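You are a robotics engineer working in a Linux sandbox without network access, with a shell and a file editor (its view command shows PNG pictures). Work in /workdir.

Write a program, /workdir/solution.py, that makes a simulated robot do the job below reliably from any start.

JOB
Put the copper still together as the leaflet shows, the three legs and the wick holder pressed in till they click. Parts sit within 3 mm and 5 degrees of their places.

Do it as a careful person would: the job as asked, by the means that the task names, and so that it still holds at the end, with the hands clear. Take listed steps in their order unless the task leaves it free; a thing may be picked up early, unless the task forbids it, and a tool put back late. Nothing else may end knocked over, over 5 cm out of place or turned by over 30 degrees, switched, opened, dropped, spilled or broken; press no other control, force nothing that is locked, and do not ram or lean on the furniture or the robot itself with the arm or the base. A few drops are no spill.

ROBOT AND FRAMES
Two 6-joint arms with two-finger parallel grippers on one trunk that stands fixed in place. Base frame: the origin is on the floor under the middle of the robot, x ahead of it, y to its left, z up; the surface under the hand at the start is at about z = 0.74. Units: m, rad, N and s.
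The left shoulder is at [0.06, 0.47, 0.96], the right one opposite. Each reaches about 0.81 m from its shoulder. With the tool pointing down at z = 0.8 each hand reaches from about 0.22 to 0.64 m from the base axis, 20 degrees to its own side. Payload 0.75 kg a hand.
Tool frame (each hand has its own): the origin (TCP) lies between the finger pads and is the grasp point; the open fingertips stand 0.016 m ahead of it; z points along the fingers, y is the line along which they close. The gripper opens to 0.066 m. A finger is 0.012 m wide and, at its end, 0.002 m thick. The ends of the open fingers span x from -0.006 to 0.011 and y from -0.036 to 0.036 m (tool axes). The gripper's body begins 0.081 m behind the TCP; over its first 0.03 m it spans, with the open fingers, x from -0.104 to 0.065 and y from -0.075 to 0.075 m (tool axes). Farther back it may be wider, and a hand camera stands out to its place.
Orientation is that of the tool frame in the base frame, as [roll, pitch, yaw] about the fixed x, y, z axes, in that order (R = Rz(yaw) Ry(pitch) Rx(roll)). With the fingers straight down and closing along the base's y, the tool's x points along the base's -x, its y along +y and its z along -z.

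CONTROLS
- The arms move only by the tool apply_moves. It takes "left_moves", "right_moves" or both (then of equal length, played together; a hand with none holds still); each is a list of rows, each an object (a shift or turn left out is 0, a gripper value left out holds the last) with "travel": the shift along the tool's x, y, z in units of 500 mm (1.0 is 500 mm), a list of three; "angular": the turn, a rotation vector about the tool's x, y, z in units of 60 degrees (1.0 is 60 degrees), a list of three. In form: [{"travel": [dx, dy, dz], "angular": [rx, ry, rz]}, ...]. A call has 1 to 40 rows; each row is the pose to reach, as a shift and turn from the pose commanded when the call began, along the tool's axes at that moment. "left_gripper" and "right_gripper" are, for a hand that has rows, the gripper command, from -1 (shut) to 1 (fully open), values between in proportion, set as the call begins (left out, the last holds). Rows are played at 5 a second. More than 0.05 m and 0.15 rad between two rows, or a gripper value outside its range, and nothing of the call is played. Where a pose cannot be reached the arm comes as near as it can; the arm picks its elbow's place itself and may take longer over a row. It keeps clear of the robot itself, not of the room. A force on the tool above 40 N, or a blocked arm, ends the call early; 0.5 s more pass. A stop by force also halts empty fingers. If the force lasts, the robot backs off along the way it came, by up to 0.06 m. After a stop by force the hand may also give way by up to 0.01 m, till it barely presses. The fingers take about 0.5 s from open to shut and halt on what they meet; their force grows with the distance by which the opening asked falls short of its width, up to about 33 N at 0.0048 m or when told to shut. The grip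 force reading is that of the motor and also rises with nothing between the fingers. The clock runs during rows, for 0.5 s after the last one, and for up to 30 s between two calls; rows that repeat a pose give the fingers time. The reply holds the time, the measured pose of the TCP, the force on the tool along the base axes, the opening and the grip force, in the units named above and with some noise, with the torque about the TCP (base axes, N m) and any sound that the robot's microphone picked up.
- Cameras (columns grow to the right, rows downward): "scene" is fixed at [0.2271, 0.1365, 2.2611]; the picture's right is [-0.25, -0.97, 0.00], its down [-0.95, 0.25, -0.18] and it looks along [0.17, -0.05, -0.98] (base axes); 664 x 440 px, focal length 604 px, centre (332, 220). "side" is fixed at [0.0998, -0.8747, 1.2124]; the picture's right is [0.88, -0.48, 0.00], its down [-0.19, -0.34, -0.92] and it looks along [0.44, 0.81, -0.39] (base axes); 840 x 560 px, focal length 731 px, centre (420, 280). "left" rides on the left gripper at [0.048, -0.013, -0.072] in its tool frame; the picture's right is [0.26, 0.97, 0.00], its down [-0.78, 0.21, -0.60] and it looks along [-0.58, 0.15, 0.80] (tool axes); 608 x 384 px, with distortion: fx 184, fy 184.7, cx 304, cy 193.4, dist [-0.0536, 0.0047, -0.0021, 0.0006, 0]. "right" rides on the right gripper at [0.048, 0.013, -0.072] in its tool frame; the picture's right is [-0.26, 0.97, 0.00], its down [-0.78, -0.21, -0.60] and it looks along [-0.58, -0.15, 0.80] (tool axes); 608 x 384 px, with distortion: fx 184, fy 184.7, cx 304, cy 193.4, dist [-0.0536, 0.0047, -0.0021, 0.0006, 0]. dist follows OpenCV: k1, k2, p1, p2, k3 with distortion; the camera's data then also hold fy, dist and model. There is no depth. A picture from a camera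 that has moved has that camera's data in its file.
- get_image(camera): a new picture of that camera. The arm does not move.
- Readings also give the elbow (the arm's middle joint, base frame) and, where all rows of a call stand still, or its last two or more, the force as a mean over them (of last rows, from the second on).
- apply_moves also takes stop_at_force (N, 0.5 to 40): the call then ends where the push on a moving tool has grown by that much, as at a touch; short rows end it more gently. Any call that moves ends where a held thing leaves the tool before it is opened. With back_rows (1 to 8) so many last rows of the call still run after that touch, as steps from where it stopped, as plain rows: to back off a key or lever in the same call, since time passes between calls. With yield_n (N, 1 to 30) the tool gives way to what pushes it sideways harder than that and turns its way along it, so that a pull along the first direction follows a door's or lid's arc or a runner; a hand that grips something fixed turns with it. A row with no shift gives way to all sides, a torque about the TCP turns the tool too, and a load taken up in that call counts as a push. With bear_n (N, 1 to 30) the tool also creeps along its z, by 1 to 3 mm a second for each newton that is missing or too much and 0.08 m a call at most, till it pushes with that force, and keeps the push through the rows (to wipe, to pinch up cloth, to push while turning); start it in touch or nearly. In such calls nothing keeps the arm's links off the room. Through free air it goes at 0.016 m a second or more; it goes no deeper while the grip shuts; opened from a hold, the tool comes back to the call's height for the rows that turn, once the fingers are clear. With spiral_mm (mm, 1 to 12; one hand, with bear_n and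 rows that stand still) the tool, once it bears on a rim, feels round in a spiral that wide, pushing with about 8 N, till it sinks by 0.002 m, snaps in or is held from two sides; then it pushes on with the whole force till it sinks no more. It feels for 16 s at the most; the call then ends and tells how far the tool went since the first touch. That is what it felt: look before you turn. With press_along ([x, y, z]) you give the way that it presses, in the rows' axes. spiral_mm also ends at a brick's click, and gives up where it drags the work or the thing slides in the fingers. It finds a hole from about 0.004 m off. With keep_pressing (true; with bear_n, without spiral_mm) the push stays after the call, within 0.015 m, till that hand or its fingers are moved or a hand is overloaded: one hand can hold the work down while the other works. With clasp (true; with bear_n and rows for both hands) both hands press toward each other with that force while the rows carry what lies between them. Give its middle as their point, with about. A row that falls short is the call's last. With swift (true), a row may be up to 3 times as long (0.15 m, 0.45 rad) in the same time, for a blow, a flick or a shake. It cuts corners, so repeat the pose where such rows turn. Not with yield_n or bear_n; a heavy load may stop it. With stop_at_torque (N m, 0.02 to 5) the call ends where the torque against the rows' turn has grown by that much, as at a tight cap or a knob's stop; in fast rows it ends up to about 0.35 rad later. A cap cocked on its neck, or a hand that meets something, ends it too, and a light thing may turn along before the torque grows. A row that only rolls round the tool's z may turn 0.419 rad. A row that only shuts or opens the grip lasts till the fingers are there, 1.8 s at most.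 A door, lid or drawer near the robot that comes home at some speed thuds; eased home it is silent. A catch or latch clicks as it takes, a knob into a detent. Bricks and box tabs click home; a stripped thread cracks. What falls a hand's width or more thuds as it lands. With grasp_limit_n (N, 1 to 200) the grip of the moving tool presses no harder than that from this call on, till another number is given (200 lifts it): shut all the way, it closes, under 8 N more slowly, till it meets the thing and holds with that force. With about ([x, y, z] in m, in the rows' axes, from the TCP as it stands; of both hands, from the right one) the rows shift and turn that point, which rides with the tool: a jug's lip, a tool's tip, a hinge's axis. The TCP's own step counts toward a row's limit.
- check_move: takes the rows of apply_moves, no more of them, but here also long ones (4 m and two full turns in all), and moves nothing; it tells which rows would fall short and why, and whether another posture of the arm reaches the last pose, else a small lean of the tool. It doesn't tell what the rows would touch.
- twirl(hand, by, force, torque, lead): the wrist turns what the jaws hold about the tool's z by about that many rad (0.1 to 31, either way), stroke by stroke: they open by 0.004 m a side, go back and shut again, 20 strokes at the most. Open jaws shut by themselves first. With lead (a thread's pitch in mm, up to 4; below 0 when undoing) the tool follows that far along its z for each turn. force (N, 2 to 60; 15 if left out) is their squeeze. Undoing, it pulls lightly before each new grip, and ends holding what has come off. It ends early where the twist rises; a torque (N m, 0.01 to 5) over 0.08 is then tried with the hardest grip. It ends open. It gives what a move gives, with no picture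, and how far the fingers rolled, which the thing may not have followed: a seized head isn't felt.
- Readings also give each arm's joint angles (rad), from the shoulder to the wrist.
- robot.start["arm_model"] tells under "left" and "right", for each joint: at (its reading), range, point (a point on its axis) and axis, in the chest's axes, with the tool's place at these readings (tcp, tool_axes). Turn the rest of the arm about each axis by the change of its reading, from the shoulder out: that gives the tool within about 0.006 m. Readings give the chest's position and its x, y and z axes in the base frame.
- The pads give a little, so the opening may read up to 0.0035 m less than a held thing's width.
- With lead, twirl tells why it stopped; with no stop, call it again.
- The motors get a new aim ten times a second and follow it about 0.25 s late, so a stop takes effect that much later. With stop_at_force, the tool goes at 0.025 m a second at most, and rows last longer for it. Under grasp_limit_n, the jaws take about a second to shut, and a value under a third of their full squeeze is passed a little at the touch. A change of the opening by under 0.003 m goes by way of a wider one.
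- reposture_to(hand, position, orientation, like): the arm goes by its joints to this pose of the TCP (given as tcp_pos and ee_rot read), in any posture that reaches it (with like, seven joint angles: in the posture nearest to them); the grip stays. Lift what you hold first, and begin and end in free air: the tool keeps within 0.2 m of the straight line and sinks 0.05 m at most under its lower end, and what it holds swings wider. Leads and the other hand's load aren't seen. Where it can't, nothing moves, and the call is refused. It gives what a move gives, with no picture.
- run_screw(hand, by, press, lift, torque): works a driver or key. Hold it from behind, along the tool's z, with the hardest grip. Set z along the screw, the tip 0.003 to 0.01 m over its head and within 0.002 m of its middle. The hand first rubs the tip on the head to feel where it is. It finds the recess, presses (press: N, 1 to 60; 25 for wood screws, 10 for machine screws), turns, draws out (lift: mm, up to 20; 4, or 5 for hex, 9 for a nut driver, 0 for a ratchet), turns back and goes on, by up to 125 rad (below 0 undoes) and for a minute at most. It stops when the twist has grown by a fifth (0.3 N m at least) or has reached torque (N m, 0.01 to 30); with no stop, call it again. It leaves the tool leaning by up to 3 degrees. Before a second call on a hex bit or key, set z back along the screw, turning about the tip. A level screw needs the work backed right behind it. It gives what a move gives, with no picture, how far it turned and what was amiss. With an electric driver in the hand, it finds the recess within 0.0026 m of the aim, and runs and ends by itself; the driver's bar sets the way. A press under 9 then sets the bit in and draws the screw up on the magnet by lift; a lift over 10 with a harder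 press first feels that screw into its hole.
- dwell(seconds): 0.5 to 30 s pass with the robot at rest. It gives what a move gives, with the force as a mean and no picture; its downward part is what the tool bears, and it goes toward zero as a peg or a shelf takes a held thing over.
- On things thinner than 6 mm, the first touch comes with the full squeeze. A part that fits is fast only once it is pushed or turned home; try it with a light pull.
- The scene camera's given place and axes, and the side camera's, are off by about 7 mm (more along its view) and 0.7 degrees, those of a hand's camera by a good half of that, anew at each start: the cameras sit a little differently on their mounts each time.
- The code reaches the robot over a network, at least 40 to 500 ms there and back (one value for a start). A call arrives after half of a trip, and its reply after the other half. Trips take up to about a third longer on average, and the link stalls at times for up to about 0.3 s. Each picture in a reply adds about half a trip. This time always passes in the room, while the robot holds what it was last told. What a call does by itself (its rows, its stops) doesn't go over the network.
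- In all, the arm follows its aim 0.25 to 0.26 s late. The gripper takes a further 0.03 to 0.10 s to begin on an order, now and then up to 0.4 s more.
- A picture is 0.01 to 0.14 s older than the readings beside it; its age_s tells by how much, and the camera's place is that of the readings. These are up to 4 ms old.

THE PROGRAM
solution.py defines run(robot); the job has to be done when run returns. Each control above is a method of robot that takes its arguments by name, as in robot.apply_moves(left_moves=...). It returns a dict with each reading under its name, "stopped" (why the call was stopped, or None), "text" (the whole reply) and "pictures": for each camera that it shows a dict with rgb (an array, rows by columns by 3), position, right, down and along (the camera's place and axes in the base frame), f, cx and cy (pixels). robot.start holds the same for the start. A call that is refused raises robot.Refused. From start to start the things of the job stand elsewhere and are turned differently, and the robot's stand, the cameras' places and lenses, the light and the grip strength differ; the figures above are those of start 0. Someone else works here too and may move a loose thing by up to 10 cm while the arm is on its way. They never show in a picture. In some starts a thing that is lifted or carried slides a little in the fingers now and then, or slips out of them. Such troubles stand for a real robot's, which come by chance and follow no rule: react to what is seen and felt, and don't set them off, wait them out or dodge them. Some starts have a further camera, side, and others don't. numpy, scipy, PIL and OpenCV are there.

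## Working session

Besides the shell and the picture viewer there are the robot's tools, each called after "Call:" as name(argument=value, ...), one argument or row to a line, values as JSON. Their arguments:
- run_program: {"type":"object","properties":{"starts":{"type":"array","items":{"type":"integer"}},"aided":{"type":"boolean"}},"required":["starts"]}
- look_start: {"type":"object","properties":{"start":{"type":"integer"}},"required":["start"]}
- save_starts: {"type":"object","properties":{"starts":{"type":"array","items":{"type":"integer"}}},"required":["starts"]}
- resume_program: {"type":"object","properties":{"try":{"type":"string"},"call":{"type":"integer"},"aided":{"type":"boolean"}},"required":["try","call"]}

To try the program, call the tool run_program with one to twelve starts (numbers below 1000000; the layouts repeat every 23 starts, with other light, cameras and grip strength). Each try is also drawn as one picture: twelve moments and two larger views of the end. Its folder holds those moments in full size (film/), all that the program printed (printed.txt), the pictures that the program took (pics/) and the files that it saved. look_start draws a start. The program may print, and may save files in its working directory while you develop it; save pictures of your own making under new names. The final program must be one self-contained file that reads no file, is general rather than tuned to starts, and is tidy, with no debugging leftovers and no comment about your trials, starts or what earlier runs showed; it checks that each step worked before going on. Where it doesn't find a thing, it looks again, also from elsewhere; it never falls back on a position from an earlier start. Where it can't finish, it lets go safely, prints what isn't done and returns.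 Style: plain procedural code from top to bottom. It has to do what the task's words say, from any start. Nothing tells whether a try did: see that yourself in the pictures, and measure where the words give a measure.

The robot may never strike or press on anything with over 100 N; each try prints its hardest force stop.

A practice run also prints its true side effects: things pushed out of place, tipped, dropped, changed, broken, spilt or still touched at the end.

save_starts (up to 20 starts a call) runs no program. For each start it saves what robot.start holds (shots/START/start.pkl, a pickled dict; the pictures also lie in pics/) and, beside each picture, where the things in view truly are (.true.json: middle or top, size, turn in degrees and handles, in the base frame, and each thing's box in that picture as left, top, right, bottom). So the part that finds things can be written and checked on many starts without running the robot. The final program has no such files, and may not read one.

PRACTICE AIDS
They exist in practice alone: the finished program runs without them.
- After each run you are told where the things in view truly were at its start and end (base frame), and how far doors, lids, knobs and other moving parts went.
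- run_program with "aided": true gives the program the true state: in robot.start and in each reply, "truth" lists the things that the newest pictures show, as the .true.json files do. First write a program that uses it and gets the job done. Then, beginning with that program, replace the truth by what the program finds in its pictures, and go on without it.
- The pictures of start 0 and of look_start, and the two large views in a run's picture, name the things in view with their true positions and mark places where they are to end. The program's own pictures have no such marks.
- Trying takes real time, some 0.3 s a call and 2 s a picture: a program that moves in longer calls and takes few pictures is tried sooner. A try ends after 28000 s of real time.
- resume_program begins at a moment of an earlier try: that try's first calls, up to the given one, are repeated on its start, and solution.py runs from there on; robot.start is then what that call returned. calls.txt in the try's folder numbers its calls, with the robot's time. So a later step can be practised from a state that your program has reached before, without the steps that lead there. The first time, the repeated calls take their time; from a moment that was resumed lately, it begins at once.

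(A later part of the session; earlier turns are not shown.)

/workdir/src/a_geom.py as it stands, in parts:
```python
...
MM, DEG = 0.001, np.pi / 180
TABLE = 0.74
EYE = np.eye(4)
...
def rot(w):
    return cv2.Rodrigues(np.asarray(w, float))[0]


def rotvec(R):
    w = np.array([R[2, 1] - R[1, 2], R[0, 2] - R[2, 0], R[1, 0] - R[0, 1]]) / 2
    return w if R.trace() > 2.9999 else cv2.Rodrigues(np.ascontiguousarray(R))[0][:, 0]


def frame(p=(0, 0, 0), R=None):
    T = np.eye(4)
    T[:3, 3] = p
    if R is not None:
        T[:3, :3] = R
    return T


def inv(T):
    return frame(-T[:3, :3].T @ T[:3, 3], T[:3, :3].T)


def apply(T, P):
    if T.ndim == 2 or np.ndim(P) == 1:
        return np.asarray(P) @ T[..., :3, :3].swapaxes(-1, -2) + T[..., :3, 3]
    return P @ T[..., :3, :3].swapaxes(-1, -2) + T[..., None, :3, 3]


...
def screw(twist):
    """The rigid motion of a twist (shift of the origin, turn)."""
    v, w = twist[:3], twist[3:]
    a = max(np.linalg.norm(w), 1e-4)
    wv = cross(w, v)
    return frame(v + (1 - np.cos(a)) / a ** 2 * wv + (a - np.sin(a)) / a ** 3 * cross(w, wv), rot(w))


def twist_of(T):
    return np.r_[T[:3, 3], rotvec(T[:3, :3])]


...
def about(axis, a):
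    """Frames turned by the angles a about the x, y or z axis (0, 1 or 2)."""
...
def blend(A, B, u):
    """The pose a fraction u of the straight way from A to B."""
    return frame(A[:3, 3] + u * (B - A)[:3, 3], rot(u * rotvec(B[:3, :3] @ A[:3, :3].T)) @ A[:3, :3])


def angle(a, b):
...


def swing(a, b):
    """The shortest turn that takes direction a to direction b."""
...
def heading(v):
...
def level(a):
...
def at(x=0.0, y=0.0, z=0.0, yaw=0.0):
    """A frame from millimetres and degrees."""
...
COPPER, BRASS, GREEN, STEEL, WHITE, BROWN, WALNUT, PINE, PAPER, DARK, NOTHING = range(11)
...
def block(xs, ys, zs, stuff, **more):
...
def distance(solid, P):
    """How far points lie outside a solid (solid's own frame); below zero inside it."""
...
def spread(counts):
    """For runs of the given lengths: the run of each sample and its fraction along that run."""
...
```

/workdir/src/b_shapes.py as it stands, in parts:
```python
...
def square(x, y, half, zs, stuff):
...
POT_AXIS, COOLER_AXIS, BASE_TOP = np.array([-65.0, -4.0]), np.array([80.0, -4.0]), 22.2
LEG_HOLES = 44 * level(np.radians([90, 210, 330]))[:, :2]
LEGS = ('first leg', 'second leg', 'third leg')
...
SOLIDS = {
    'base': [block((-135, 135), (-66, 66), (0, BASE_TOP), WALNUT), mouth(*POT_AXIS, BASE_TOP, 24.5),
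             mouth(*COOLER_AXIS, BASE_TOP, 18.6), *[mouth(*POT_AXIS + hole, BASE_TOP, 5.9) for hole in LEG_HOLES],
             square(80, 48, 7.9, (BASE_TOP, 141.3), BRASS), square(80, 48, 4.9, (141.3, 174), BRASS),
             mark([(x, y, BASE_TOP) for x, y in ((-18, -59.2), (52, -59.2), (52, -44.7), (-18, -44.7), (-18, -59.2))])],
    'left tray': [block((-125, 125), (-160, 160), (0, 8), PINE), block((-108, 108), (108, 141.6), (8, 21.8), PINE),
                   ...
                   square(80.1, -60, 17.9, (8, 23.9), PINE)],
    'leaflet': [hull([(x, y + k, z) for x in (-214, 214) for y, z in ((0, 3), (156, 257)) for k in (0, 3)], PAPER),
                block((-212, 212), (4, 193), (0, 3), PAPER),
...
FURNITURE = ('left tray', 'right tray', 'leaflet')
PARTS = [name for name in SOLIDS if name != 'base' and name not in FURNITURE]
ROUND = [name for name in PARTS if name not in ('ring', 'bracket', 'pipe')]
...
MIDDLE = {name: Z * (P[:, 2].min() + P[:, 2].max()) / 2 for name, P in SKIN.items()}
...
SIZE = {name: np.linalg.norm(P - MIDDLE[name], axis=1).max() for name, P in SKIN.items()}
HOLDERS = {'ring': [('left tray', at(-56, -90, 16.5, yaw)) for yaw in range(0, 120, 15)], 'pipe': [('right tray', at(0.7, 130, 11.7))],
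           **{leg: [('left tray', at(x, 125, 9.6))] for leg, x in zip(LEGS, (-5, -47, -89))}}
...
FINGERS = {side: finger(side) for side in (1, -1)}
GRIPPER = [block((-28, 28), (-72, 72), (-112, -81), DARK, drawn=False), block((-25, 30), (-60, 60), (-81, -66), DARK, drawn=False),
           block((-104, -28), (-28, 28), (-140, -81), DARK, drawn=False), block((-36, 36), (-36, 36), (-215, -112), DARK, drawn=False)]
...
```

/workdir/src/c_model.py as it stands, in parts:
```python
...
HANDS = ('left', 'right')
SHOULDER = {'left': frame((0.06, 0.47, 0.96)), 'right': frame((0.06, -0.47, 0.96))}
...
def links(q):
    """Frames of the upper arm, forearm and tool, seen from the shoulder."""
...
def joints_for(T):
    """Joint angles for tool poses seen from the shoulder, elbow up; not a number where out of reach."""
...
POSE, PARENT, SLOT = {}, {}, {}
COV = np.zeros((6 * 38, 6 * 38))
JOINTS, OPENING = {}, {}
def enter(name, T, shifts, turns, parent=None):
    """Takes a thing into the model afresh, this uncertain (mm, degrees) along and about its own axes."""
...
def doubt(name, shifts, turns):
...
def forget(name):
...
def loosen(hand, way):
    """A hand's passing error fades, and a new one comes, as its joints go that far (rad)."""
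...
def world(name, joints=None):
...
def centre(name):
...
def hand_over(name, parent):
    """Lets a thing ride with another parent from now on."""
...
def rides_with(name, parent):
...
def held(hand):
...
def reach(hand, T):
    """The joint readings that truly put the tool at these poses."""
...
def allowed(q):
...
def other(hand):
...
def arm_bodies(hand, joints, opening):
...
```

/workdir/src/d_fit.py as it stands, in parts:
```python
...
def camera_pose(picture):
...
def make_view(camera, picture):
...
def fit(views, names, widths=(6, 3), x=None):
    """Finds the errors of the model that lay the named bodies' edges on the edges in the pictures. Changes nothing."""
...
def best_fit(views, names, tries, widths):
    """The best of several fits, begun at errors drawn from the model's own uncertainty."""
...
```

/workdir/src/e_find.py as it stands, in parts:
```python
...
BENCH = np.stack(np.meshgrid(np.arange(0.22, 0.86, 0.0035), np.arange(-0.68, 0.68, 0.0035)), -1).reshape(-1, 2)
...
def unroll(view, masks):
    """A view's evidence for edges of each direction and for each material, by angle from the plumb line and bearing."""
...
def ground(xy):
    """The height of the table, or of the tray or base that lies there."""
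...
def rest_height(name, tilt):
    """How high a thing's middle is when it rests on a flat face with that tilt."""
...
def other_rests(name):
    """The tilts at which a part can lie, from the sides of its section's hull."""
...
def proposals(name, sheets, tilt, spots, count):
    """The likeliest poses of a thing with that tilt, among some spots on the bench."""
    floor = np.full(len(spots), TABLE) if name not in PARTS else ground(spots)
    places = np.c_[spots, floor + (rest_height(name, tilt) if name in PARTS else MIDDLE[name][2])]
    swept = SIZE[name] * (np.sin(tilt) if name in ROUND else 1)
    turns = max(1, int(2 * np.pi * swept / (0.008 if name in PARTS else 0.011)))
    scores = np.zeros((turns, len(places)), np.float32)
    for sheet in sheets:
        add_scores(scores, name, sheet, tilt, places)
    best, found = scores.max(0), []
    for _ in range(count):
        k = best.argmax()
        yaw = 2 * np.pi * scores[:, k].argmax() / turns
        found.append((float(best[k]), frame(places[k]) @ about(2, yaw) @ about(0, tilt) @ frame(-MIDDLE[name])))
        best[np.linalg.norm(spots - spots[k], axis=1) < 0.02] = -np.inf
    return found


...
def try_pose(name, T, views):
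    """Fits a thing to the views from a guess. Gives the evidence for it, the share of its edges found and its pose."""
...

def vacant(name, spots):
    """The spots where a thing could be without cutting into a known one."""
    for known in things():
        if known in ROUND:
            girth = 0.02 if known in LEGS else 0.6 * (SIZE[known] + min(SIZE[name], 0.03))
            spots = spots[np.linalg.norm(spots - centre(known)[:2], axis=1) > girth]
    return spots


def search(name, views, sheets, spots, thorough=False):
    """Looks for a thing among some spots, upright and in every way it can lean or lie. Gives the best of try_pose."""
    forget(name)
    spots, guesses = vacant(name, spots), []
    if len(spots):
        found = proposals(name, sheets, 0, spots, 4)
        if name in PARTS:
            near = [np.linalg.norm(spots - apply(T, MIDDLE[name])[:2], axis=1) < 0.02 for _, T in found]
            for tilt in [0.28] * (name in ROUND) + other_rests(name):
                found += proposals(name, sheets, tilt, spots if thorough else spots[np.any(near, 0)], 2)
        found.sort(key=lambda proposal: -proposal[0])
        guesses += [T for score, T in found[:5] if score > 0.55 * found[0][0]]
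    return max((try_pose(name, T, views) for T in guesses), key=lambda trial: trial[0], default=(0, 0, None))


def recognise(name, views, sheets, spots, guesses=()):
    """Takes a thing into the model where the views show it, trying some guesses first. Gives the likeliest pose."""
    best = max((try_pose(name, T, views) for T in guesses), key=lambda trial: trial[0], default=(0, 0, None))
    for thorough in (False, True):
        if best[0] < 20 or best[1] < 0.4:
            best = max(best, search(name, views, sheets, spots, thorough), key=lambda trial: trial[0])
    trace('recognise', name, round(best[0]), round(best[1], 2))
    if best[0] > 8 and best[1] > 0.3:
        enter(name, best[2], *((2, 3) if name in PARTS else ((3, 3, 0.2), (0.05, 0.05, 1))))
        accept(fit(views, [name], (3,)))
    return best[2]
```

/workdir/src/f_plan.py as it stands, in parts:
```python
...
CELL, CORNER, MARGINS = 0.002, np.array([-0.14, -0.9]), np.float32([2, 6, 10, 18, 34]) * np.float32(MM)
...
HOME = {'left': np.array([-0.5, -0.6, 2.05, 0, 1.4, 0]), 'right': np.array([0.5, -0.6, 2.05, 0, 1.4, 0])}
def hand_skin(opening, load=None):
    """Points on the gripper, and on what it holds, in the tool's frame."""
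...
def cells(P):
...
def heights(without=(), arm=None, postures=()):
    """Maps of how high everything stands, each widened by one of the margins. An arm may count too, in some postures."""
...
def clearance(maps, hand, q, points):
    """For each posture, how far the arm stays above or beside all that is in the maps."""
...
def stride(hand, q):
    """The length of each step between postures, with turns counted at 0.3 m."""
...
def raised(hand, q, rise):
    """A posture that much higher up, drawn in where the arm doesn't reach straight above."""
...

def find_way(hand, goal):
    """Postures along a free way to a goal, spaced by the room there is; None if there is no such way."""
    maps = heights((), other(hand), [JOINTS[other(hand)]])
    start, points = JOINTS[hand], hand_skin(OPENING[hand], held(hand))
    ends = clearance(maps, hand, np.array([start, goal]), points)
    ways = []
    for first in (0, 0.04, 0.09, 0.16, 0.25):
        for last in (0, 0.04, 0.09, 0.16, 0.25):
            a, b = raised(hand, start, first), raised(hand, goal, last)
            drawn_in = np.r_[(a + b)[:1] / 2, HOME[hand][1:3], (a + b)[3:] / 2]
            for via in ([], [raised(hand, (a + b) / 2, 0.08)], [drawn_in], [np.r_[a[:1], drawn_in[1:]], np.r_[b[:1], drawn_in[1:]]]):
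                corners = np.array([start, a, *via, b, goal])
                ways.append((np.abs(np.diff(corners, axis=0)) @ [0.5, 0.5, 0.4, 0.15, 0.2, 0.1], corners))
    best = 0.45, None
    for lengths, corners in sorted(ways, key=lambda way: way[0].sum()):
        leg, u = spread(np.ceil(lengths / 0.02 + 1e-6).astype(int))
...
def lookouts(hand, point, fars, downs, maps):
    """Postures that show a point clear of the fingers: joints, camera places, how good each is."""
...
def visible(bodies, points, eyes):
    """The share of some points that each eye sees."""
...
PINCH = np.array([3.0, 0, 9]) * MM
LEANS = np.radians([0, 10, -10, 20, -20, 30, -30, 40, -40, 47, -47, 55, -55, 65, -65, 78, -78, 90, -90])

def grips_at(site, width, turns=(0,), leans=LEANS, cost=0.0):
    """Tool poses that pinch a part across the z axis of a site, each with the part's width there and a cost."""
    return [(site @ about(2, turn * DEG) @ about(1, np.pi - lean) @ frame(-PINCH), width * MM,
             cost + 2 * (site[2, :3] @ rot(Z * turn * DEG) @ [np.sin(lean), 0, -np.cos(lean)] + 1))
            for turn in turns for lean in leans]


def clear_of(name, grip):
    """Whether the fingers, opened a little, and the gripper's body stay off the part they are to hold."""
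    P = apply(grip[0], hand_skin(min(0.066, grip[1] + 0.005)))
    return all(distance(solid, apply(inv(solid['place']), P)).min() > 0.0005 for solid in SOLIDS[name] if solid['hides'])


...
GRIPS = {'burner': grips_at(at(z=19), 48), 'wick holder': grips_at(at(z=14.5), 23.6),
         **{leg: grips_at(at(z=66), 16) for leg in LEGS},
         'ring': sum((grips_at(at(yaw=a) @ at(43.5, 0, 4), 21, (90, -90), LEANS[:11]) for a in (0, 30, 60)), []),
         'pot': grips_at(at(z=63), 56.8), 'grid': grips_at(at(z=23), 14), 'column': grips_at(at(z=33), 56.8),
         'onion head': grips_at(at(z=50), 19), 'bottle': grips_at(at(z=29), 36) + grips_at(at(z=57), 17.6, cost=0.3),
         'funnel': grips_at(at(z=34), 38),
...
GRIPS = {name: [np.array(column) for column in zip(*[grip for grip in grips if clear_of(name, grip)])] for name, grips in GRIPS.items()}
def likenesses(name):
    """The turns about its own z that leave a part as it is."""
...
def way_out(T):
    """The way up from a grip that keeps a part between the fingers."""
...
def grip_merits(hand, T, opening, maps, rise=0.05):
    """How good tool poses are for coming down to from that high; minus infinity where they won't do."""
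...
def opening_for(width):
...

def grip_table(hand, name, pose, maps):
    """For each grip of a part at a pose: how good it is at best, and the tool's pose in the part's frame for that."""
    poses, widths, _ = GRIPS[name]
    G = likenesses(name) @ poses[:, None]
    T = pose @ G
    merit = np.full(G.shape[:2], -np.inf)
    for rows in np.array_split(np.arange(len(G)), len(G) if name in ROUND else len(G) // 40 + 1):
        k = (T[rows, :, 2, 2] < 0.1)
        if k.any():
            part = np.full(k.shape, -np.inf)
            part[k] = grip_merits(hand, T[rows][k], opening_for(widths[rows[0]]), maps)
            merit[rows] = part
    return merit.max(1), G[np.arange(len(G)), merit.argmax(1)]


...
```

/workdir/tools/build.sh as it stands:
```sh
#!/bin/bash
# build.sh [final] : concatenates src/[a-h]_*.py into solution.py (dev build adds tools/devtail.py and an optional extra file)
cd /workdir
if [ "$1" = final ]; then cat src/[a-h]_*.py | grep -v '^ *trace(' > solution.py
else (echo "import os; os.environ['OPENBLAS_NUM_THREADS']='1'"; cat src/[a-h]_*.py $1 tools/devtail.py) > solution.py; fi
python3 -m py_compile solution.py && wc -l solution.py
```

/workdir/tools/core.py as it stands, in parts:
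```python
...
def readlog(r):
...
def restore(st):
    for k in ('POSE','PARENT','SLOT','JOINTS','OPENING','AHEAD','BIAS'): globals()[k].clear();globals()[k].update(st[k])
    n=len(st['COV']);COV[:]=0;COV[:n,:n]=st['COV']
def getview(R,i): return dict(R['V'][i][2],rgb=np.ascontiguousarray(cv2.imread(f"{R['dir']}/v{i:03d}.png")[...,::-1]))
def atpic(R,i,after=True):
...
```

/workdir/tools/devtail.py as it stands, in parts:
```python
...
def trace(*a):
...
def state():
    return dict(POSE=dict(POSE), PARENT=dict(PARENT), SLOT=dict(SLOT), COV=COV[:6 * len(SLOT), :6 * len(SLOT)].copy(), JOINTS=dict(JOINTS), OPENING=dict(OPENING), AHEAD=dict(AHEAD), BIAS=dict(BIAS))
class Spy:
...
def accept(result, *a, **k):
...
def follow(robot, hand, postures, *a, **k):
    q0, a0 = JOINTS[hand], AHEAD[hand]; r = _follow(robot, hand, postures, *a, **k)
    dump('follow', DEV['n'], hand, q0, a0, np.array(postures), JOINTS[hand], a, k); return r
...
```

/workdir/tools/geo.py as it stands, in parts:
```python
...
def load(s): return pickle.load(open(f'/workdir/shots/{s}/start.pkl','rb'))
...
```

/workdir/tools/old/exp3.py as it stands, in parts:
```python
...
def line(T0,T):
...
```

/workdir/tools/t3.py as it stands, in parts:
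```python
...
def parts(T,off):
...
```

```bash
cd /workdir; python3 - <<'E'
import re
s=open('src/b_shapes.py').read()
s=s.replace("((0, 3), (156, 257))","((0, 3), (153, 260))").replace("block((-25, 30), (-60, 60), (-81, -66), DARK, drawn=False)","block((-25, 26), (-60, 60), (-81, -68.5), DARK, drawn=False)")
open('src/b_shapes.py','w').write(s)

s=open('src/e_find.py').read()
a=s.index('def vacant'); 
s=s[:a]+'''def vacant(name, spots):
    """The spots where a thing could be without cutting into a known one."""
    for known in things() if name in PARTS else ():
        P = apply(inv(world(known)), np.c_[spots, ground(spots) + 0.012])
        if known in ROUND:
            girth = 0.02 if known in LEGS else 0.6 * (SIZE[known] + min(SIZE[name], 0.03))
            spots = spots[np.linalg.norm(P - MIDDLE[known], axis=1) > girth]
        elif known == 'base':
            spots = spots[distance(square(80, 48, 7.9, (0, 174), BRASS), P) > 0.012]
    return spots


def search(name, views, sheets, spots, thorough=False):
    """Looks for a thing among some spots, upright and in every way it can lean or lie. Gives the best of try_pose."""
    forget(name)
    spots, guesses = vacant(name, spots), []
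    if len(spots):
        found = proposals(name, sheets, 0, spots, 4)
        near = np.any([np.linalg.norm(spots - apply(T, MIDDLE[name])[:2], axis=1) < 0.02 for _, T in found], 0)
        for tilt in [0.28] * (name in ROUND) + other_rests(name):
            found += proposals(name, sheets, tilt, spots if thorough else spots[near], 3)
        found.sort(key=lambda proposal: -proposal[0])
        for score, T in found:
            rivals = sum(np.linalg.norm(apply(T, MIDDLE[name]) - apply(G, MIDDLE[name])) < 0.025 for G in guesses)
            if score > 0.55 * found[0][0] and len(guesses) < 7 and (rivals < 2 or T[2, 2] > 0.999):
                guesses.append(T)
    return max((try_pose(name, T, views) for T in guesses), key=lambda trial: trial[0], default=(0, 0, None))


def recognise(name, views, sheets, spots, guesses=(), enough=15):
    """Takes a thing into the model where the views show it, trying some guesses first. Gives the likeliest pose."""
    best = max((try_pose(name, T, views) for T in guesses), key=lambda trial: trial[0], default=(0, 0, None))
    for thorough in (False, True):
        if best[0] < 25 or best[1] < 0.45:
            best = max(best, search(name, views, sheets, spots, thorough), key=lambda trial: trial[0])
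    trace('recognise', name, round(best[0]), round(best[1], 2))
    if best[0] > enough and best[1] > 0.33:
        enter(name, best[2], *((2, 3) if name in PARTS else ((3, 3, 0.2), (0.05, 0.05, 1))))
        accept(fit(views, [name], (3,)))
    return best[2]
'''
s=s.replace("""        k = best.argmax()
        yaw =""","""        k = best.argmax()
        yaw =""")
open('src/e_find.py','w').write(s)

s=open('src/f_plan.py').read()
s=s.replace('''def find_way(hand, goal):
    """Postures along a free way to a goal, spaced by the room there is; None if there is no such way."""
    maps = heights((), other(hand), [JOINTS[other(hand)]])
    start, points = JOINTS[hand], hand_skin(OPENING[hand], held(hand))
    ends = clearance(maps, hand, np.array([start, goal]), points)
''','''def find_way(hand, goal):
    """Postures along a free way to a goal, spaced by the room there is; None if there is no such way."""
    maps = heights((), other(hand), [JOINTS[other(hand)]])
    start, points = JOINTS[hand], hand_skin(OPENING[hand], held(hand))
    if not np.isfinite(goal).all():
        return None
    ends = np.maximum(clearance(maps, hand, np.array([start, goal]), points), [-1, 0.002])
''')
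a=s.index("def grips_at"); b=s.index("def clear_of")
s=s[:a]+'''def grips_at(site, width, turns=(0,), leans=LEANS, cost=0.0):
    """Tool poses that pinch a part across the z axis of a site, each with the part's width there and a cost."""
    return [(site @ about(2, turn * DEG) @ about(1, np.pi - lean) @ frame(-PINCH), width * MM,
             cost + 2 * (site[2, :3] @ rot(Z * turn * DEG) @ [np.sin(lean), 0, -np.cos(lean)] + 1))
            for turn in turns for lean in leans]


'''+s[b:]
a=s.index("def grip_table")
s=s[:a]+'''def grip_table(hand, name, pose, maps, rise=0.05, wanted=True):
    """For each grip of a part at a pose: how good it is at best, and the tool's pose in the part's frame for that."""
    poses, widths, _ = GRIPS[name]
    G = likenesses(name) @ poses[:, None]
    T = pose @ G
    merit = np.full(G.shape[:2], -np.inf)
    for rows in np.array_split(np.arange(len(G)), len(G) if name in ROUND else len(G) // 40 + 1):
        k = (T[rows, :, 2, 2] < 0.1) & (np.ones(len(G), bool) & wanted)[rows, None]
        if k.any():
            part = np.full(k.shape, -np.inf)
            part[k] = grip_merits(hand, T[rows][k], opening_for(widths[rows[0]]), maps, rise)
            merit[rows] = part
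    return merit.max(1), G[np.arange(len(G)), merit.argmax(1)]


def resting_poses(name, maps):
    """Poses in which a part could be put by for a moment, on flat spots with room round them."""
    spots = BENCH[(np.abs(BENCH[:, 0] - 0.46) < 0.19 - SIZE[name]) & (np.abs(BENCH[:, 1]) < 0.42)]
    room = np.zeros(len(spots))
    for floor in (TABLE, TABLE + 0.008):
        flat = np.abs(maps[..., 0] - floor) < 0.003
        room = np.maximum(room, cv2.distanceTransform(flat.astype(np.uint8), cv2.DIST_L2, 5)[cells(spots)] * CELL)
    merit = np.minimum(room - SIZE[name], 0.03) - 0.05 * np.linalg.norm(spots - [0.36, 0], axis=1)
    merit[room < 0.7 * SIZE[name]] = -np.inf
    for _ in range(7):
        spot = spots[merit.argmax()]
        if merit.max() == -np.inf:
            return
        merit[np.linalg.norm(spots - spot, axis=1) < 0.07] = -np.inf
        for tilt in [0] + other_rests(name):
            for yaw in np.arange(1 if name in ROUND and tilt == 0 else 12) * 30 * DEG:
                if abs(tilt) < 1.75 and (name != 'pipe' or tilt):
                    yield frame([*spot, ground(spot) + rest_height(name, tilt)]) @ about(2, yaw) @ about(0, tilt) @ frame(-MIDDLE[name])


def plan_carry(name):
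    """The hand, its pose in the part's frame and the width there, to take a part to its seat; failing that, also a
    pose to put it by, from which a new grip does better. None if neither can be done."""
    maps, (_, widths, costs) = heights([name]), GRIPS[name]
    start = squared(world(name))
    first = {hand: grip_table(hand, name, start, maps) for hand in HANDS}
    last = {hand: grip_table(hand, name, seat(name), maps, STEPS[name][2] * MM + 0.02)[0] - costs for hand in HANDS}

    def best_with(merits, pose):
        totals = [(first[hand][0] + merits[hand], hand) for hand in HANDS]
        total, hand = max(totals, key=lambda pair: pair[0].max())
        return total.max(), (hand, first[hand][1][total.argmax()], widths[total.argmax()], pose)

    best = best_with(last, None)
    for pose in resting_poses(name, maps) if best[0] < -9 else ():
        here = {hand: grip_table(hand, name, pose, maps, wanted=np.isfinite(np.maximum(first[hand][0], last[hand])))[0] for hand in HANDS}
        merit, plan = best_with({hand: here[hand] - costs for hand in HANDS}, pose)
        onward = max((here[hand] + last[hand]).max() for hand in HANDS)
        merit += max(onward, -30 - 10 * angle(pose[:3, 2], Z)) - 3 - 3 * (name in TOTTERING and pose[2, 2] > 0.99)
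        best = max(best, (merit, plan), key=lambda choice: choice[0])
        if best[0] > -8:
            break
    trace('plan', name, best[1][0], best[0], best[1][3] is not None)
    return best[1] if np.isfinite(best[0]) else None


# ---------------------------------------------------------------- the leaflet's steps: what each part sits on, where, how deep

STEPS = {'burner': ('base', at(*POT_AXIS, 18), 4.2), 'wick holder': ('burner', at(z=29.8), 8.2),
         **{leg: ('base', at(*POT_AXIS + hole, 10), 12.2) for leg, hole in zip(LEGS, LEG_HOLES)},
         'ring': ('base', at(*POT_AXIS, 88), 9), 'pot': ('ring', at(z=-1), 6), 'grid': ('pot', at(z=55), 15),
         'column': ('pot', at(z=60.5), 9.5), 'onion head': ('column', at(z=35.6), 10.4),
         'bottle': ('base', at(*COOLER_AXIS, 18), 4.2), 'funnel': ('bottle', at(z=46), 14),
         'bracket': ('base', at(*COOLER_AXIS, 141.3), 32.7), 'cooling pot': ('bracket', at(z=-36.7), 44.3),
         'coil': ('cooling pot', at(z=11.8), 66), 'pipe': ('coil', at(-72.5, 0, 78.3), 9.7),
         'thermometer': ('pipe', at(-72.5, 0, 55.9), 13.9)}
CLICKING, TOTTERING = ('wick holder', *LEGS), ('wick holder', 'funnel', 'cooling pot', 'thermometer', *LEGS)
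FEET = {name: np.zeros((1, 3)) for name in PARTS}
FEET.update(ring=np.c_[LEG_HOLES, np.zeros(3)] * MM, bracket=np.array([[0, 52, 0], [0, 26, 0]]) * MM,
            pipe=np.array([[-72.5, 0, 26], [72.5, 0, 0]]) * MM)


def squared(T):
    """A pose set upright if it is nearly so."""
    return T if angle(T[:3, 2], Z) > 4 * DEG else frame(T[:3, 3], swing(T[:3, 2], Z) @ T[:3, :3])


def seat(name):
    """Where a part belongs, on its support as that stands now. The pipe spans from the onion head to the coil."""
    support, place, _ = STEPS[name]
    if name == 'pipe':
        head, coil = apply(world('onion head'), Z * 0.053), apply(world('coil'), Z * 0.088)
        return frame([*(head + coil)[:2] / 2, apply(world('coil'), place[2, 3] * Z)[2]]) @ about(2, heading(coil - head))
    return squared(world(support) @ place)
'''
open('src/f_plan.py','w').write(s)
E
cat > src/g_move.py <<'E'


# ---------------------------------------------------------------- moving the arms
# Friction leaves each joint behind its AIM by up to a BAND, on the side it came from, so the aims lead by as much.

BAND, EASE = np.array([2.2, 19, 5.5, 2.5, 4, 3.5]) * 1e-3, np.array([1, 0.7, 2.5, 2, 3, 3]) * 1e-3
SAG = np.array([0, 10, 2, 0, 4, 0]) * 1e-3
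MOUNT = {'left': frame((0.0483, -0.0128, -0.0727), rot((-0.5437, -0.4187, 1.2642))),
         'right': frame((0.0482, 0.0129, -0.0724), rot((-0.4481, -0.5824, 1.7593)))}
AIM, BIAS, READ = {}, {}, {}


def note(reply):
    """Takes in the readings of a reply."""
    for hand in HANDS:
        roll, pitch, yaw = reply[hand + '_ee_rot']
        READ[hand] = frame(reply[hand + '_tcp_pos']) @ about(2, yaw) @ about(1, pitch) @ about(0, roll)
        q = joints_for(inv(SHOULDER[hand]) @ READ[hand] @ screw(BIAS[hand]))
        if np.isnan(q).any():
            q = np.delete(reply[hand + '_joint angles'], 2) * ([-1, 1, 1, -1, 1, -1] if hand == 'left' else 1)
        if np.abs(q - JOINTS.get(hand, q)).max() > 0.005:
            loosen(hand, np.abs(q - JOINTS[hand]).max())
        JOINTS[hand], OPENING[hand] = q, reply[hand + '_opening']
        if held(hand) and OPENING[hand] < GRIPS[held(hand)][1].min() - 0.007:
            forget(held(hand))
    return reply


def send(robot, hand, aims, **options):
    """Plays rows through some joint aims."""
    for k in range(0, len(aims), 40):
        rows = [dict(travel=(D[:3, 3] / 0.5).tolist(), angular=(rotvec(D[:3, :3]) / (60 * DEG)).tolist())
                for D in inv(links(AIM[hand] - SAG)[2]) @ links(np.array(aims[k:k + 40]) - SAG)[2]]
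        reply = note(robot.apply_moves(**{hand + '_moves': rows}, **options))
        AIM[hand] = aims[k + len(rows) - 1]
        if reply['stopped'] or 'bear_n' in options:
            AIM[hand] = JOINTS[hand] + np.clip(AIM[hand] - JOINTS[hand], -BAND, BAND)
            break
    return reply


def follow(robot, hand, postures, touching=False, **options):
    """Takes an arm through some postures, first taking up the slack of the joints that turn back."""
    postures = np.vstack([JOINTS[hand], postures])
    if not np.isfinite(postures).all():
        return dict(stopped='out of reach', text='')
    k = np.arange(len(postures))
    lead = BAND * np.tanh((postures[np.minimum(k + 2, k[-1])] - postures[np.maximum(k - 4, 0)]) / EASE)
    aims = postures + lead
    aims = np.vstack([AIM[hand], aims[int(np.abs(aims[0] - AIM[hand]).max() < 0.009):]])
    while stride(hand, aims).max() > 0.042:
        step, u = spread(np.ceil(stride(hand, aims) / 0.04 + 1e-6).astype(int))
        aims = np.vstack([aims[0], aims[step] + (u + 0.5 / np.bincount(step)[step])[:, None] * np.diff(aims, axis=0)[step]])
    reply = send(robot, hand, [*aims[1:], aims[-1]], **options)
    if not touching:
        # Part of any miss is chance and passes, so after a short move only part of it is laid to the aim.
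        AIM[hand] = AIM[hand] + min(1, 0.4 + 3 * np.ptp(postures, axis=0).max()) * (JOINTS[hand] + lead[-1] - AIM[hand])
    return reply


def glide(robot, hand, T, step=0.008, **options):
    """Takes the tool along a straight line."""
    start = world(hand)
    count = int(max(np.linalg.norm((T - start)[:3, 3]), 0.15 * np.linalg.norm(rotvec(inv(start)[:3, :3] @ T[:3, :3]))) / step) + 1
    return follow(robot, hand, reach(hand, np.array([blend(start, T, (k + 1) / count) for k in range(count)])), **options)


def go(robot, hand, goal):
    """Takes an arm to a posture round whatever is in the way."""
    if np.abs(goal - JOINTS[hand]).max() < 0.02:
        return True
    way = find_way(hand, goal)
    return way is not None and not follow(robot, hand, way)['stopped']


def travel(robot, hand, goal, *then):
    """Like go, but the other arm is sent home if it bars the way or the postures that are to follow."""
    postures, points = np.array([goal, *then]), hand_skin(0.066, held(hand))
    if not np.isfinite(postures).all():
        return False
    maps = heights(things(), other(hand), [JOINTS[other(hand)]])
    alone = clearance(heights(things()), hand, postures, points)
    if np.any(clearance(maps, hand, postures, points) < np.minimum(alone, 0.017) - 0.001) or find_way(hand, goal) is None:
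        go(robot, other(hand), HOME[other(hand)])
    return go(robot, hand, goal)


def grip(robot, hand, opening, **options):
    """Sets the fingers while the arm holds still."""
    return send(robot, hand, [AIM[hand]] * 2, **{hand + '_gripper': float(np.clip(opening / 0.033 - 1, -1, 1))}, **options)


def withdraw(robot, hand, rise=0.05):
    """Lifts a hand clear of what is between its fingers, as far as the arm reaches."""
    for share in (1, 0.7, 0.4):
        T = frame(share * rise * way_out(world(hand))) @ world(hand)
        if allowed(reach(hand, T)):
            return glide(robot, hand, T)
    return follow(robot, hand, [raised(hand, JOINTS[hand], rise)])


# ---------------------------------------------------------------- looking

ASIDE = {hand: HOME[hand] * [-1.2, 1, 1, 1, 1, 1] for hand in HANDS}
TOUR = ((0.45, 0.2), (0.6, 0.16), (0.68, 0.38), (0.52, 0.42), (0.34, 0.42), (0.34, 0.14), (0.46, 0.02))
MISSES = {}


def snap(robot, camera):
    """A new view. A hand's picture also gives that hand's pose more finely than the readings do."""
    picture = robot.get_image(camera=camera)['pictures'][camera]
    if camera in HANDS:
        T = camera_pose(picture) @ inv(MOUNT[camera])
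        q = joints_for(inv(SHOULDER[camera]) @ T)
        JOINTS[camera] = q if np.isfinite(q).all() else JOINTS[camera]
    elif camera + ' eye' not in POSE:
        enter(camera + ' eye', camera_pose(picture), (5, 5, 8), 0.6)
    return make_view(camera, picture)


def look(robot, cameras, keen=(), tries=1):
    """Takes pictures and brings the model into line with them. The things in keen get a wider search if they don't fit.
    Gives the share of each thing's edges that was found."""
    views, names = [snap(robot, camera) for camera in cameras], [name for name in things() if name != 'leaflet']
    result = best_fit(views, names, tries, (6, 3) if tries == 1 else (9, 5, 3))
    for name in keen:
        if result['match'].get(name, 1) < 0.42 and result['count'][name] > 25:
            kept = COV.copy()
            doubt(name, *((4, 8) if name in PARTS else ((6, 6, 0), (0, 0, 3))))
            x = best_fit(views, [part for part in names if rides_with(part, name)], 10, (18, 10, 5, 3))['x']
            x[:SLOT[name].start], x[SLOT[name].stop:] = np.split(result['x'], [SLOT[name].start, SLOT[name].stop])[::2]
            wider = fit(views, names, (4, 3), x)
            trace('wider', name, result['match'][name], wider['match'].get(name), wider['score'] - result['score'])
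            if wider['match'].get(name, 0) > max(0.33, result['match'][name] + 0.05) and wider['score'] > result['score']:
                result = wider
            else:
                COV[:] = kept
    for name, match in accept(result)['match'].items():
        if result['count'][name] > 50 and not 0.24 < match < 0.36:
            MISSES[name] = MISSES.get(name, 0) + 1 if match < 0.3 else 0
    return result['match']


def look_at(robot, hand, point, fars=(0.15, 0.2, 0.27), downs=(20, 35, 50), unlike=()):
    """Brings a hand's camera where it sees a point well, from another side than some given eyes."""
    q, eyes, merit = lookouts(hand, point, fars, downs, heights())
    if len(q):
        near = [name for name in things() if name in PARTS and np.linalg.norm(centre(name) - point) < 0.02]
        bodies = [(SOLIDS[name], world(name)) for name in things() if name not in near and PARENT[name] != hand]
        merit += 4 * visible(bodies, point + 0.012 * np.array([Z, X, -X, Y, -Y]), eyes) - 6 * np.linalg.norm(eyes - point, axis=1)
        for eye in unlike:
            merit += 2.5 * np.minimum(angle(eyes - point, eye - point), 0.7)
    return any(travel(robot, hand, q[k]) for k in np.argsort(-merit)[:3])


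def nearer(point):
    return HANDS[int(point[1] < 0)]


def views_of(robot, hand, points, fars, downs):
    """A hand's view of each of some points, each from another side than the one before."""
    eyes = []
    for point in points:
        if look_at(robot, hand, point, fars, downs, eyes):
            view = snap(robot, hand)
            accept(best_fit([view], things(), 3, (10, 6, 3)))
            eyes = [world(hand + ' eye')[:3, 3]]
            yield view


def tour(hand):
    return [np.array([x, y if hand == 'left' else -y, TABLE + 0.03]) for x, y in TOUR]


def find(robot, name):
    """Looks for a thing anew: from above, then from near where that suggests, then all over the bench."""
    riders = {part: POSE[part] for part in things() if PARENT[part] == name}
    for lost in (*riders, name):
        forget(lost)
    MISSES[name] = 0
    for hand in HANDS:
        travel(robot, hand, ASIDE[hand])
    views = [snap(robot, 'scene')]
    sheets = [unroll(views[0], ('leaflet',) * (name != 'leaflet'))]
    for hand in (None, *HANDS):
        if hand:
            more = list(views_of(robot, hand, tour(hand), (0.26, 0.32), (5, 18, 32)))
            views, sheets = views + more, sheets + [unroll(view, ('leaflet',)) for view in more]
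            travel(robot, hand, ASIDE[hand])
        if name not in PARTS:
            recognise(name, views, sheets, BENCH, enough=30)
        elif (T := search(name, views, sheets, BENCH, True)[2]) is not None:
            point = apply(T, MIDDLE[name])
            near = list(views_of(robot, nearer(point), [point] * 3, (0.2, 0.24), (15, 30, 42)))
            spots = BENCH[np.linalg.norm(BENCH - point[:2], axis=1) < 0.09]
            recognise(name, near, [unroll(view, ('leaflet',)) for view in near], spots, enough=12)
        if name in POSE:
            for part, T in riders.items():
                enter(part, T, 1, 1, name)
            return True
    return False


def review(robot):
    """Takes a closer look at the things whose edges were missed, and looks for those that are gone."""
    for name in [name for name in things() if MISSES.get(name, 0) > (name in PARTS)]:
        trace('review', name, MISSES[name])
        point = centre(name)
        if look_at(robot, nearer(point), point, *([] if name in PARTS else [(0.26, 0.32), (5, 18, 32)])):
            MISSES[name] = 0
            if look(robot, [nearer(point)], [name]).get(name, 1) < 0.33:
                find(robot, name)


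def begin(robot):
    """Sets up the model with what is known of any such robot, and swings the arms out of the view from above."""
    for hand in HANDS:
        enter(hand + ' root', SHOULDER[hand], (5, 2, 1.5), (0.3, 0.6, 0.1))
        enter(hand + ' joints', np.zeros(6), (12, 8, 8), (1.8, 1.5, 2.2), hand + ' root')
        enter(hand + ' flange', EYE, 1, 0.4, hand + ' joints')
        enter(hand, EYE, 0.4, 0.09, hand + ' flange')
        enter(hand + ' eye', MOUNT[hand], (3, 3, 4.5), 0.3, hand)
        BIAS[hand] = np.zeros(6)
    note(robot.start)
    for hand in HANDS:
        AIM[hand] = JOINTS[hand]
        follow(robot, hand, [raised(hand, JOINTS[hand], 0.05), np.r_[JOINTS[hand][:1], HOME[hand][1:]], ASIDE[hand]], **{hand + '_gripper': 1})


def survey(robot):
    """Finds the large things from above, then looks over the bench with each hand, gauging its camera, and finds the parts."""
    views = [snap(robot, 'scene')]
    sheet = unroll(views[0], ())
    for name in ('base', *FURNITURE):
        enter(name, search(name, views, [sheet], BENCH)[2], (4, 4, 0.2), (0.05, 0.05, 1.5))
    accept(fit(views, things(), (5, 3)))
    for hand in HANDS:
        eyes = []
        for point in tour(hand):
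            if look_at(robot, hand, point, (0.3, 0.34), (5, 18, 32), eyes[-1:]):
                view = snap(robot, hand)
                if len(eyes) < 2:
                    accept(best_fit([view], [hand + ' finger', hand + ' thumb'], 8, (14, 8, 5, 3)))
                result = best_fit([view], things(), *((14, (24, 14, 8, 5, 3)) if len(eyes) < 2 else (3, (10, 6, 3))))
                trace('tour', hand, {k: round(v, 2) for k, v in result['match'].items()})
                if result['match'].get('base', 1) < 0.3 and result['count']['base'] > 90:
                    find(robot, 'base')
                    result = best_fit([view], things(), 14, (24, 14, 8, 5, 3))
                accept(result)
                views.append(view)
                eyes.append(world(hand + ' eye', view['joints'])[:3, 3])
        travel(robot, hand, ASIDE[hand])
    views[0] = snap(robot, 'scene')
    sheets = [unroll(view, ('leaflet',)) for view in views]
    for name in sorted(PARTS, key=lambda part: (part not in HOLDERS, -SIZE[part])):
        recognise(name, views, sheets, BENCH, [world(tray) @ T for tray, T in HOLDERS.get(name, ())])
E
cat > src/h_job.py <<'E'


# ---------------------------------------------------------------- taking a part

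def pick(robot, hand, name, G, width):
    """Takes a part with the tool at G in the part's frame, and lifts it."""
    def above(rise):
        T = squared(world(name)) @ G
        T[:3, 3] = apply(world(name), apply(G, PINCH)) - T[:3, :3] @ PINCH + rise * way_out(T)
        return T

    def miss():
        return twist_of(frame(-PINCH) @ inv(world(hand)) @ above(0) @ frame(PINCH))

    if OPENING[hand] < 0.06:
        grip(robot, hand, 0.066)
    if not travel(robot, hand, reach(hand, above(0.05)), reach(hand, above(0))):
        return False
    if PARENT[name]:
        hand_over(name, None)
    doubt(name, 1, 1.5)
    match = look(robot, [hand], [name], 3).get(name, 0)
    trace('pick', name, match, miss() * 1000)
    if match < 0.3:
        MISSES[name] = 2
        return False
    glide(robot, hand, above(0.024), **{hand + '_gripper': opening_for(width) / 0.033 - 1})
    for attempt in range(4):
        match = look(robot, [hand], [name]).get(name, 0)
        trace('pick', name, match, miss() * 1000)
        if attempt == 3 or np.all(np.abs(miss()[:3]) < [1.3 * MM, 1.3 * MM, 1.6 * MM]):
            break
        glide(robot, hand, above(0))
    in_hand = frame(PINCH) @ screw(miss() * [1, 0, 1, 0, 1, 0]) @ frame(-PINCH) @ inv(G)
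    reply = grip(robot, hand, 0)
    trace('shut', OPENING[hand] * 1000, reply[hand + '_grip_force'])
    if abs(OPENING[hand] - width) > 0.005:
        grip(robot, hand, opening_for(width))
        withdraw(robot, hand)
        doubt(name, 2, 4)
        return False
    enter(name, in_hand, 1, 2, hand)
    withdraw(robot, hand)
    if held(hand):
        match = look(robot, [hand], [name], 3).get(name, 0)
        trace('lifted', OPENING[hand] * 1000, match, twist_of(frame(-PINCH) @ POSE[name] @ inv(in_hand) @ frame(PINCH)) * 1000)
    return held(hand) == name


# ---------------------------------------------------------------- putting it down

def watch(robot, name, point, postures):
    """Brings the free hand where it sees a point from the side while the other works there in some postures."""
    hand = PARENT[name]
    free = other(hand)
    q, eyes, merit = lookouts(free, point, (0.13, 0.16, 0.2, 0.25, 0.32), (45, 58, 70), heights((), hand, [JOINTS[hand], *postures]))
    if len(q):
        bodies = [(SOLIDS[thing], world(thing)) for thing in things() if thing not in (name, STEPS[name][0])]
        bodies += arm_bodies(hand, {hand: postures[0]}, OPENING[hand]).values()
        own = world(hand + ' eye', {hand: postures[0]})[:3, 3]
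        merit += 5 * visible(bodies, point + 0.012 * np.array([Z, 2 * Z, X + Z, Z - X, Y + Z, Z - Y]), eyes)
        merit += 2 * np.sin(angle(eyes - point, own - point)) - 14 * np.linalg.norm(eyes - point, axis=1)
    return any(go(robot, free, q[k]) for k in np.argsort(-merit)[:3])


def offset(name, goal):
    """How far a part's feet are beside and above their places at a goal, and how far it leans."""
    gap = apply(world(name), FEET[name]) - apply(goal, FEET[name])
    return np.linalg.norm(gap[:, :2], axis=1).max(), gap[:, 2].max(), angle(world(name)[:3, 2], goal[:3, 2])


def nearest_turn(name, goal):
    """The goal, turned about its axis as the part is, as far as that makes no difference."""
    if name in ROUND:
        return frame(goal[:3, 3], swing(world(name)[:3, 2], goal[:3, 2]) @ world(name)[:3, :3])
    return max(goal @ likenesses(name), key=lambda T: T[:3, 0] @ world(name)[:3, 0])


def bring(robot, hand, name, goal, height, aside=0.0, **options):
    """Takes the held part to that height above a goal."""
    if not held(hand):
        return dict(stopped='nothing held', text='')
    return glide(robot, hand, frame(aside + Z * height) @ nearest_turn(name, goal) @ inv(POSE[name]), **options)


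def lower(robot, hand, name, goal, bottom):
    """Lowers the held part in steps until something stops it or it is at that height."""
    while held(hand) and (height := offset(name, nearest_turn(name, goal))[1]) > bottom:
        step = np.clip(height - bottom + 0.003, 0.005, 0.009 if height < 0.02 else 0.012)
        reply = bring(robot, hand, name, goal, height - step, step=0.004, touching=True)
        if held(hand):
            trace('down', twist_of(inv(nearest_turn(name, goal)) @ world(name)) * 1000, (AIM[hand] - JOINTS[hand]) * 1000, reply.get(hand + '_wrist_force'))
        if not held(hand) or height - offset(name, nearest_turn(name, goal))[1] < step - 0.0028:
            break


def carry(robot, hand, name, goal, depth):
    """Takes the held part to hover over a goal, with the free hand watching if it is to go in somewhere.
    Gives the cameras to look with, or nothing if it failed."""
    turns = likenesses(name)
    if name in ROUND and goal[2, 2] < 0.99:
        turns = about(2, np.arange(72) * 5 * DEG)
    T = goal @ turns @ inv(POSE[name])
    merit = grip_merits(hand, T, opening_for(OPENING[hand]), heights(), depth + 0.02)
    if not np.isfinite(merit.max()):
        trace('no room to place')
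        return []
    postures = reach(hand, np.array([frame(Z * rise) @ T[merit.argmax()] for rise in (depth + 0.004, depth + 0.02, 0)]))
    cameras = [hand] + [other(hand)] * (depth > 0 and watch(robot, name, apply(goal, FEET[name].mean(0)) + Z * depth, postures))
    return cameras if held(hand) and travel(robot, hand, *postures[[1, 0, 2]]) and held(hand) else []


def let_go(robot, hand, name, parent):
    """Eases off, opens the fingers and draws back."""
    follow(robot, hand, [JOINTS[hand]], touching=True)
    if held(hand):
        hand_over(name, parent)
        doubt(name, 1, 2)
    grip(robot, hand, opening_for(OPENING[hand]))
    withdraw(robot, hand, 0.045)


def put_by(robot, hand, name, pose):
    """Sets the held part down on a free spot."""
    if carry(robot, hand, name, pose, 0):
        doubt(name, 1, 3)
        look(robot, [hand], [name], 3)
        lower(robot, hand, name, pose, -0.003)
        let_go(robot, hand, name, None)
        if name in POSE and look(robot, [hand], [name], 4).get(name, 0) < 0.36:
            MISSES[name] = 2


def press(robot, hand, name):
    """Presses the held part down, harder each time, until it clicks."""
    for force in (8, 14, 22, 30):
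        reply = send(robot, hand, [AIM[hand]] * 10, bear_n=force, press_along=(-world(hand)[2, :3]).tolist())
        if held(hand):
            trace('press', force, twist_of(inv(nearest_turn(name, seat(name))) @ world(name)) * 1000, reply[hand + '_wrist_force'])
        if 'click' in reply['text'] or not held(hand):
            return 'click' in reply['text']
    return False


def fit_in(robot, hand, name):
    """Puts the held part on its seat. Gives whether it then sits there."""
    depth, support = STEPS[name][2] * MM, STEPS[name][0]
    cameras = carry(robot, hand, name, seat(name), depth)
    if not cameras:
        return False

    def check(tries=1):
        match = look(robot, cameras, dict.fromkeys(['base', support, name]), tries)
        trace('check', *[round(match.get(n, -1), 2) for n in (name, support, 'base')], twist_of(inv(nearest_turn(name, seat(name))) @ world(name)) * 1000)
        return offset(name, nearest_turn(name, seat(name)))

    doubt(name, 1, 3)
    check(4)
    if MISSES.get('base') or MISSES.get(support):
        return False
    bring(robot, hand, name, seat(name), depth + 0.01)
    for attempt in range(7):
        for _ in range(4):
            if not held(hand):
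                return False
            beside, height, _ = check()
            if beside < 1.1 * MM and height < depth + 0.007:
                break
            bring(robot, hand, name, seat(name), depth + 0.004)
        lower(robot, hand, name, frame(level(attempt * 2.4) * MM * (attempt > 1)) @ seat(name), -0.008)
        if not held(hand):
            return False
        doubt(name, 0.5, 1.5)
        doubt('base', (0.4, 0.4, 0), (0, 0, 0.15))
        if support != 'base':
            doubt(support, 0.4, 0.5)
        if check()[1] < depth - 0.0022:
            break
        bring(robot, hand, name, seat(name), depth + 0.004)
    if name in CLICKING and held(hand):
        press(robot, hand, name)
        doubt('base', (1, 1, 0), (0, 0, 0.4))
    let_go(robot, hand, name, 'base')
    if name not in POSE:
        return False
    beside, height, lean = check(4)
    trace('PLACED', name, beside * 1000, height * 1000, lean / DEG, 'on base', twist_of(inv(world('base')) @ world(name))[:3] * 1000, 'on support', twist_of(inv(world(support)) @ world(name))[:3] * 1000)
    return not MISSES.get(name) and beside < 0.004 and height < 0.003 and lean < 5 * DEG


# ---------------------------------------------------------------- the job

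def advance(robot, name):
    """One attempt at a part: finding it, taking it and either seating it or putting it by for a better grip."""
    review(robot)
    if name not in POSE and not find(robot, name):
        return False
    plan = plan_carry(name)
    if plan is None:
        return False
    hand, G, width, halfway = plan
    if not pick(robot, hand, name, G, width):
        return False
    seated = halfway is None and fit_in(robot, hand, name)
    for pose in [halfway] * (halfway is not None) + list(resting_poses(name, heights())) if held(hand) else ():
        if held(hand):
            put_by(robot, hand, name, pose)
    return seated


def run(robot):
    begin(robot)
    survey(robot)
    for name in STEPS:
        if not any(advance(robot, name) for _ in range(3)):
            print('Not done: the', name, 'and the parts after it.')
            break
    for hand in HANDS:
        travel(robot, hand, HOME[hand])
E
sed -i 's/AHEAD=dict(AHEAD)/AIM=dict(AIM), MISSES=dict(MISSES)/; s/q0, a0 = JOINTS\[hand\], AHEAD\[hand\]/q0, a0 = JOINTS[hand], AIM[hand] - JOINTS[hand]/' tools/devtail.py
sed -i "s/for k in ('POSE','PARENT','SLOT','JOINTS','OPENING','AHEAD','BIAS'): globals()\[k\].clear();globals()\[k\].update(st\[k\])/for k in ('POSE','PARENT','SLOT','JOINTS','OPENING','AIM','BIAS','MISSES'): globals()[k].clear();globals()[k].update(st.get(k,{}))/" tools/core.py
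export OPENBLAS_NUM_THREADS=1; python3 - <<'E'
import sys; sys.path.insert(0,'tools')
from core import *
R=readlog('011_start21');print(R['V'][16][3]['BIAS'],R['V'][36][3]['BIAS'])
atpic(R,16,False);V=[getview(R,i) for i in range(1,16)];S=[unroll(v,('leaflet',)) for v in V]
t=time.time();recognise('wick holder',V,S,BENCH);print(time.time()-t,centre('wick holder'))
for n in ('burner','wick holder','first leg','ring'):
    t=time.time();plan_carry(n);print(time.time()-t)
E
```

```text
{'left': array([-0.,  0.,  0.,  0., -0., -0.]), 'right': array([ 0., -0., -0.,  0., -0., -0.])} {'left': array([-0.,  0.,  0., -0., -0., -0.]), 'right': array([ 0., -0., -0.,  0.,  0., -0.])}
recognise wick holder 19 0.45
8.482625722885132 [0.35 0.46 0.75]
plan burner left -2.1506021797072394 False
0.3385963439941406
plan wick holder left -3.2185356094273265 False
0.30544209480285645
plan first leg left -1.0029833136813344 False
0.2887299060821533
plan ring left -1.95940104798912 False
0.11452484130859375
```

```bash
cd /workdir; export OPENBLAS_NUM_THREADS=1; python3 - <<'E'
import sys; sys.path.insert(0,'tools')
from core import *
for s in range(0,40,4):
    st=load(s)
    print(s,*[twist_of(inv(frame(st[h+'_tcp_pos'],Rotation.from_euler('xyz',st[h+'_ee_rot']).as_matrix()))@camera_pose(st['pictures'][h])@inv(MOUNT[h]))*1e3 for h in HANDS])
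E
```

```text
0 [-0.34 -0.58  0.22  1.58  0.29 -0.8 ] [ 1.04 -0.54 -0.08  0.55  0.4   1.18]
4 [-0.31 -0.39 -0.16 -0.74  1.22 -1.34] [ 0.5  -0.5   0.33 -0.42  0.46 -1.22]
8 [-0.04 -0.52  0.18  1.2  -0.62 -0.64] [ 0.89 -0.02 -0.19 -0.03 -1.3  -0.16]
12 [ 0.37 -0.54 -0.05 -0.8  -1.26 -1.21] [ 0.75  0.71 -0.25 -0.6  -0.97 -1.21]
16 [-0.23 -0.58 -0.16  0.07 -0.95 -0.69] [ 0.74 -0.6  -0.18  0.73 -0.03  0.07]
20 [-0.43 -0.24 -0.08  0.44 -0.55 -0.86] [ 0.6  -0.77 -0.11  1.46 -0.62 -0.61]
24 [ 0.64  0.25  0.05 -3.22  0.28 -1.23] [ 0.32  0.88  0.36 -2.89 -0.9  -1.06]
28 [ 0.15  0.4  -0.24  0.78 -2.18  1.04] [-0.93  0.36 -0.26  0.32 -2.14 -0.47]
32 [ 0.37  0.34  0.23 -1.26  2.54  1.05] [-0.26  0.36  0.02 -0.25  2.48  1.29]
36 [-0.57 -0.08 -0.12  0.53 -0.89  1.69] [ 0.38 -0.76 -0.21 -0.21 -0.81  0.65]
```

```bash
cd /workdir; python3 - <<'E'
s=open('src/g_move.py').read()
s=s.replace("""        T = camera_pose(picture) @ inv(MOUNT[camera])
""","""        T = camera_pose(picture) @ inv(MOUNT[camera])
        BIAS[camera] = 0.5 * (BIAS[camera] + twist_of(inv(READ[camera]) @ T))
""")
open('src/g_move.py','w').write(s)
E
tools/build.sh
```

```text
1749 solution.py
```

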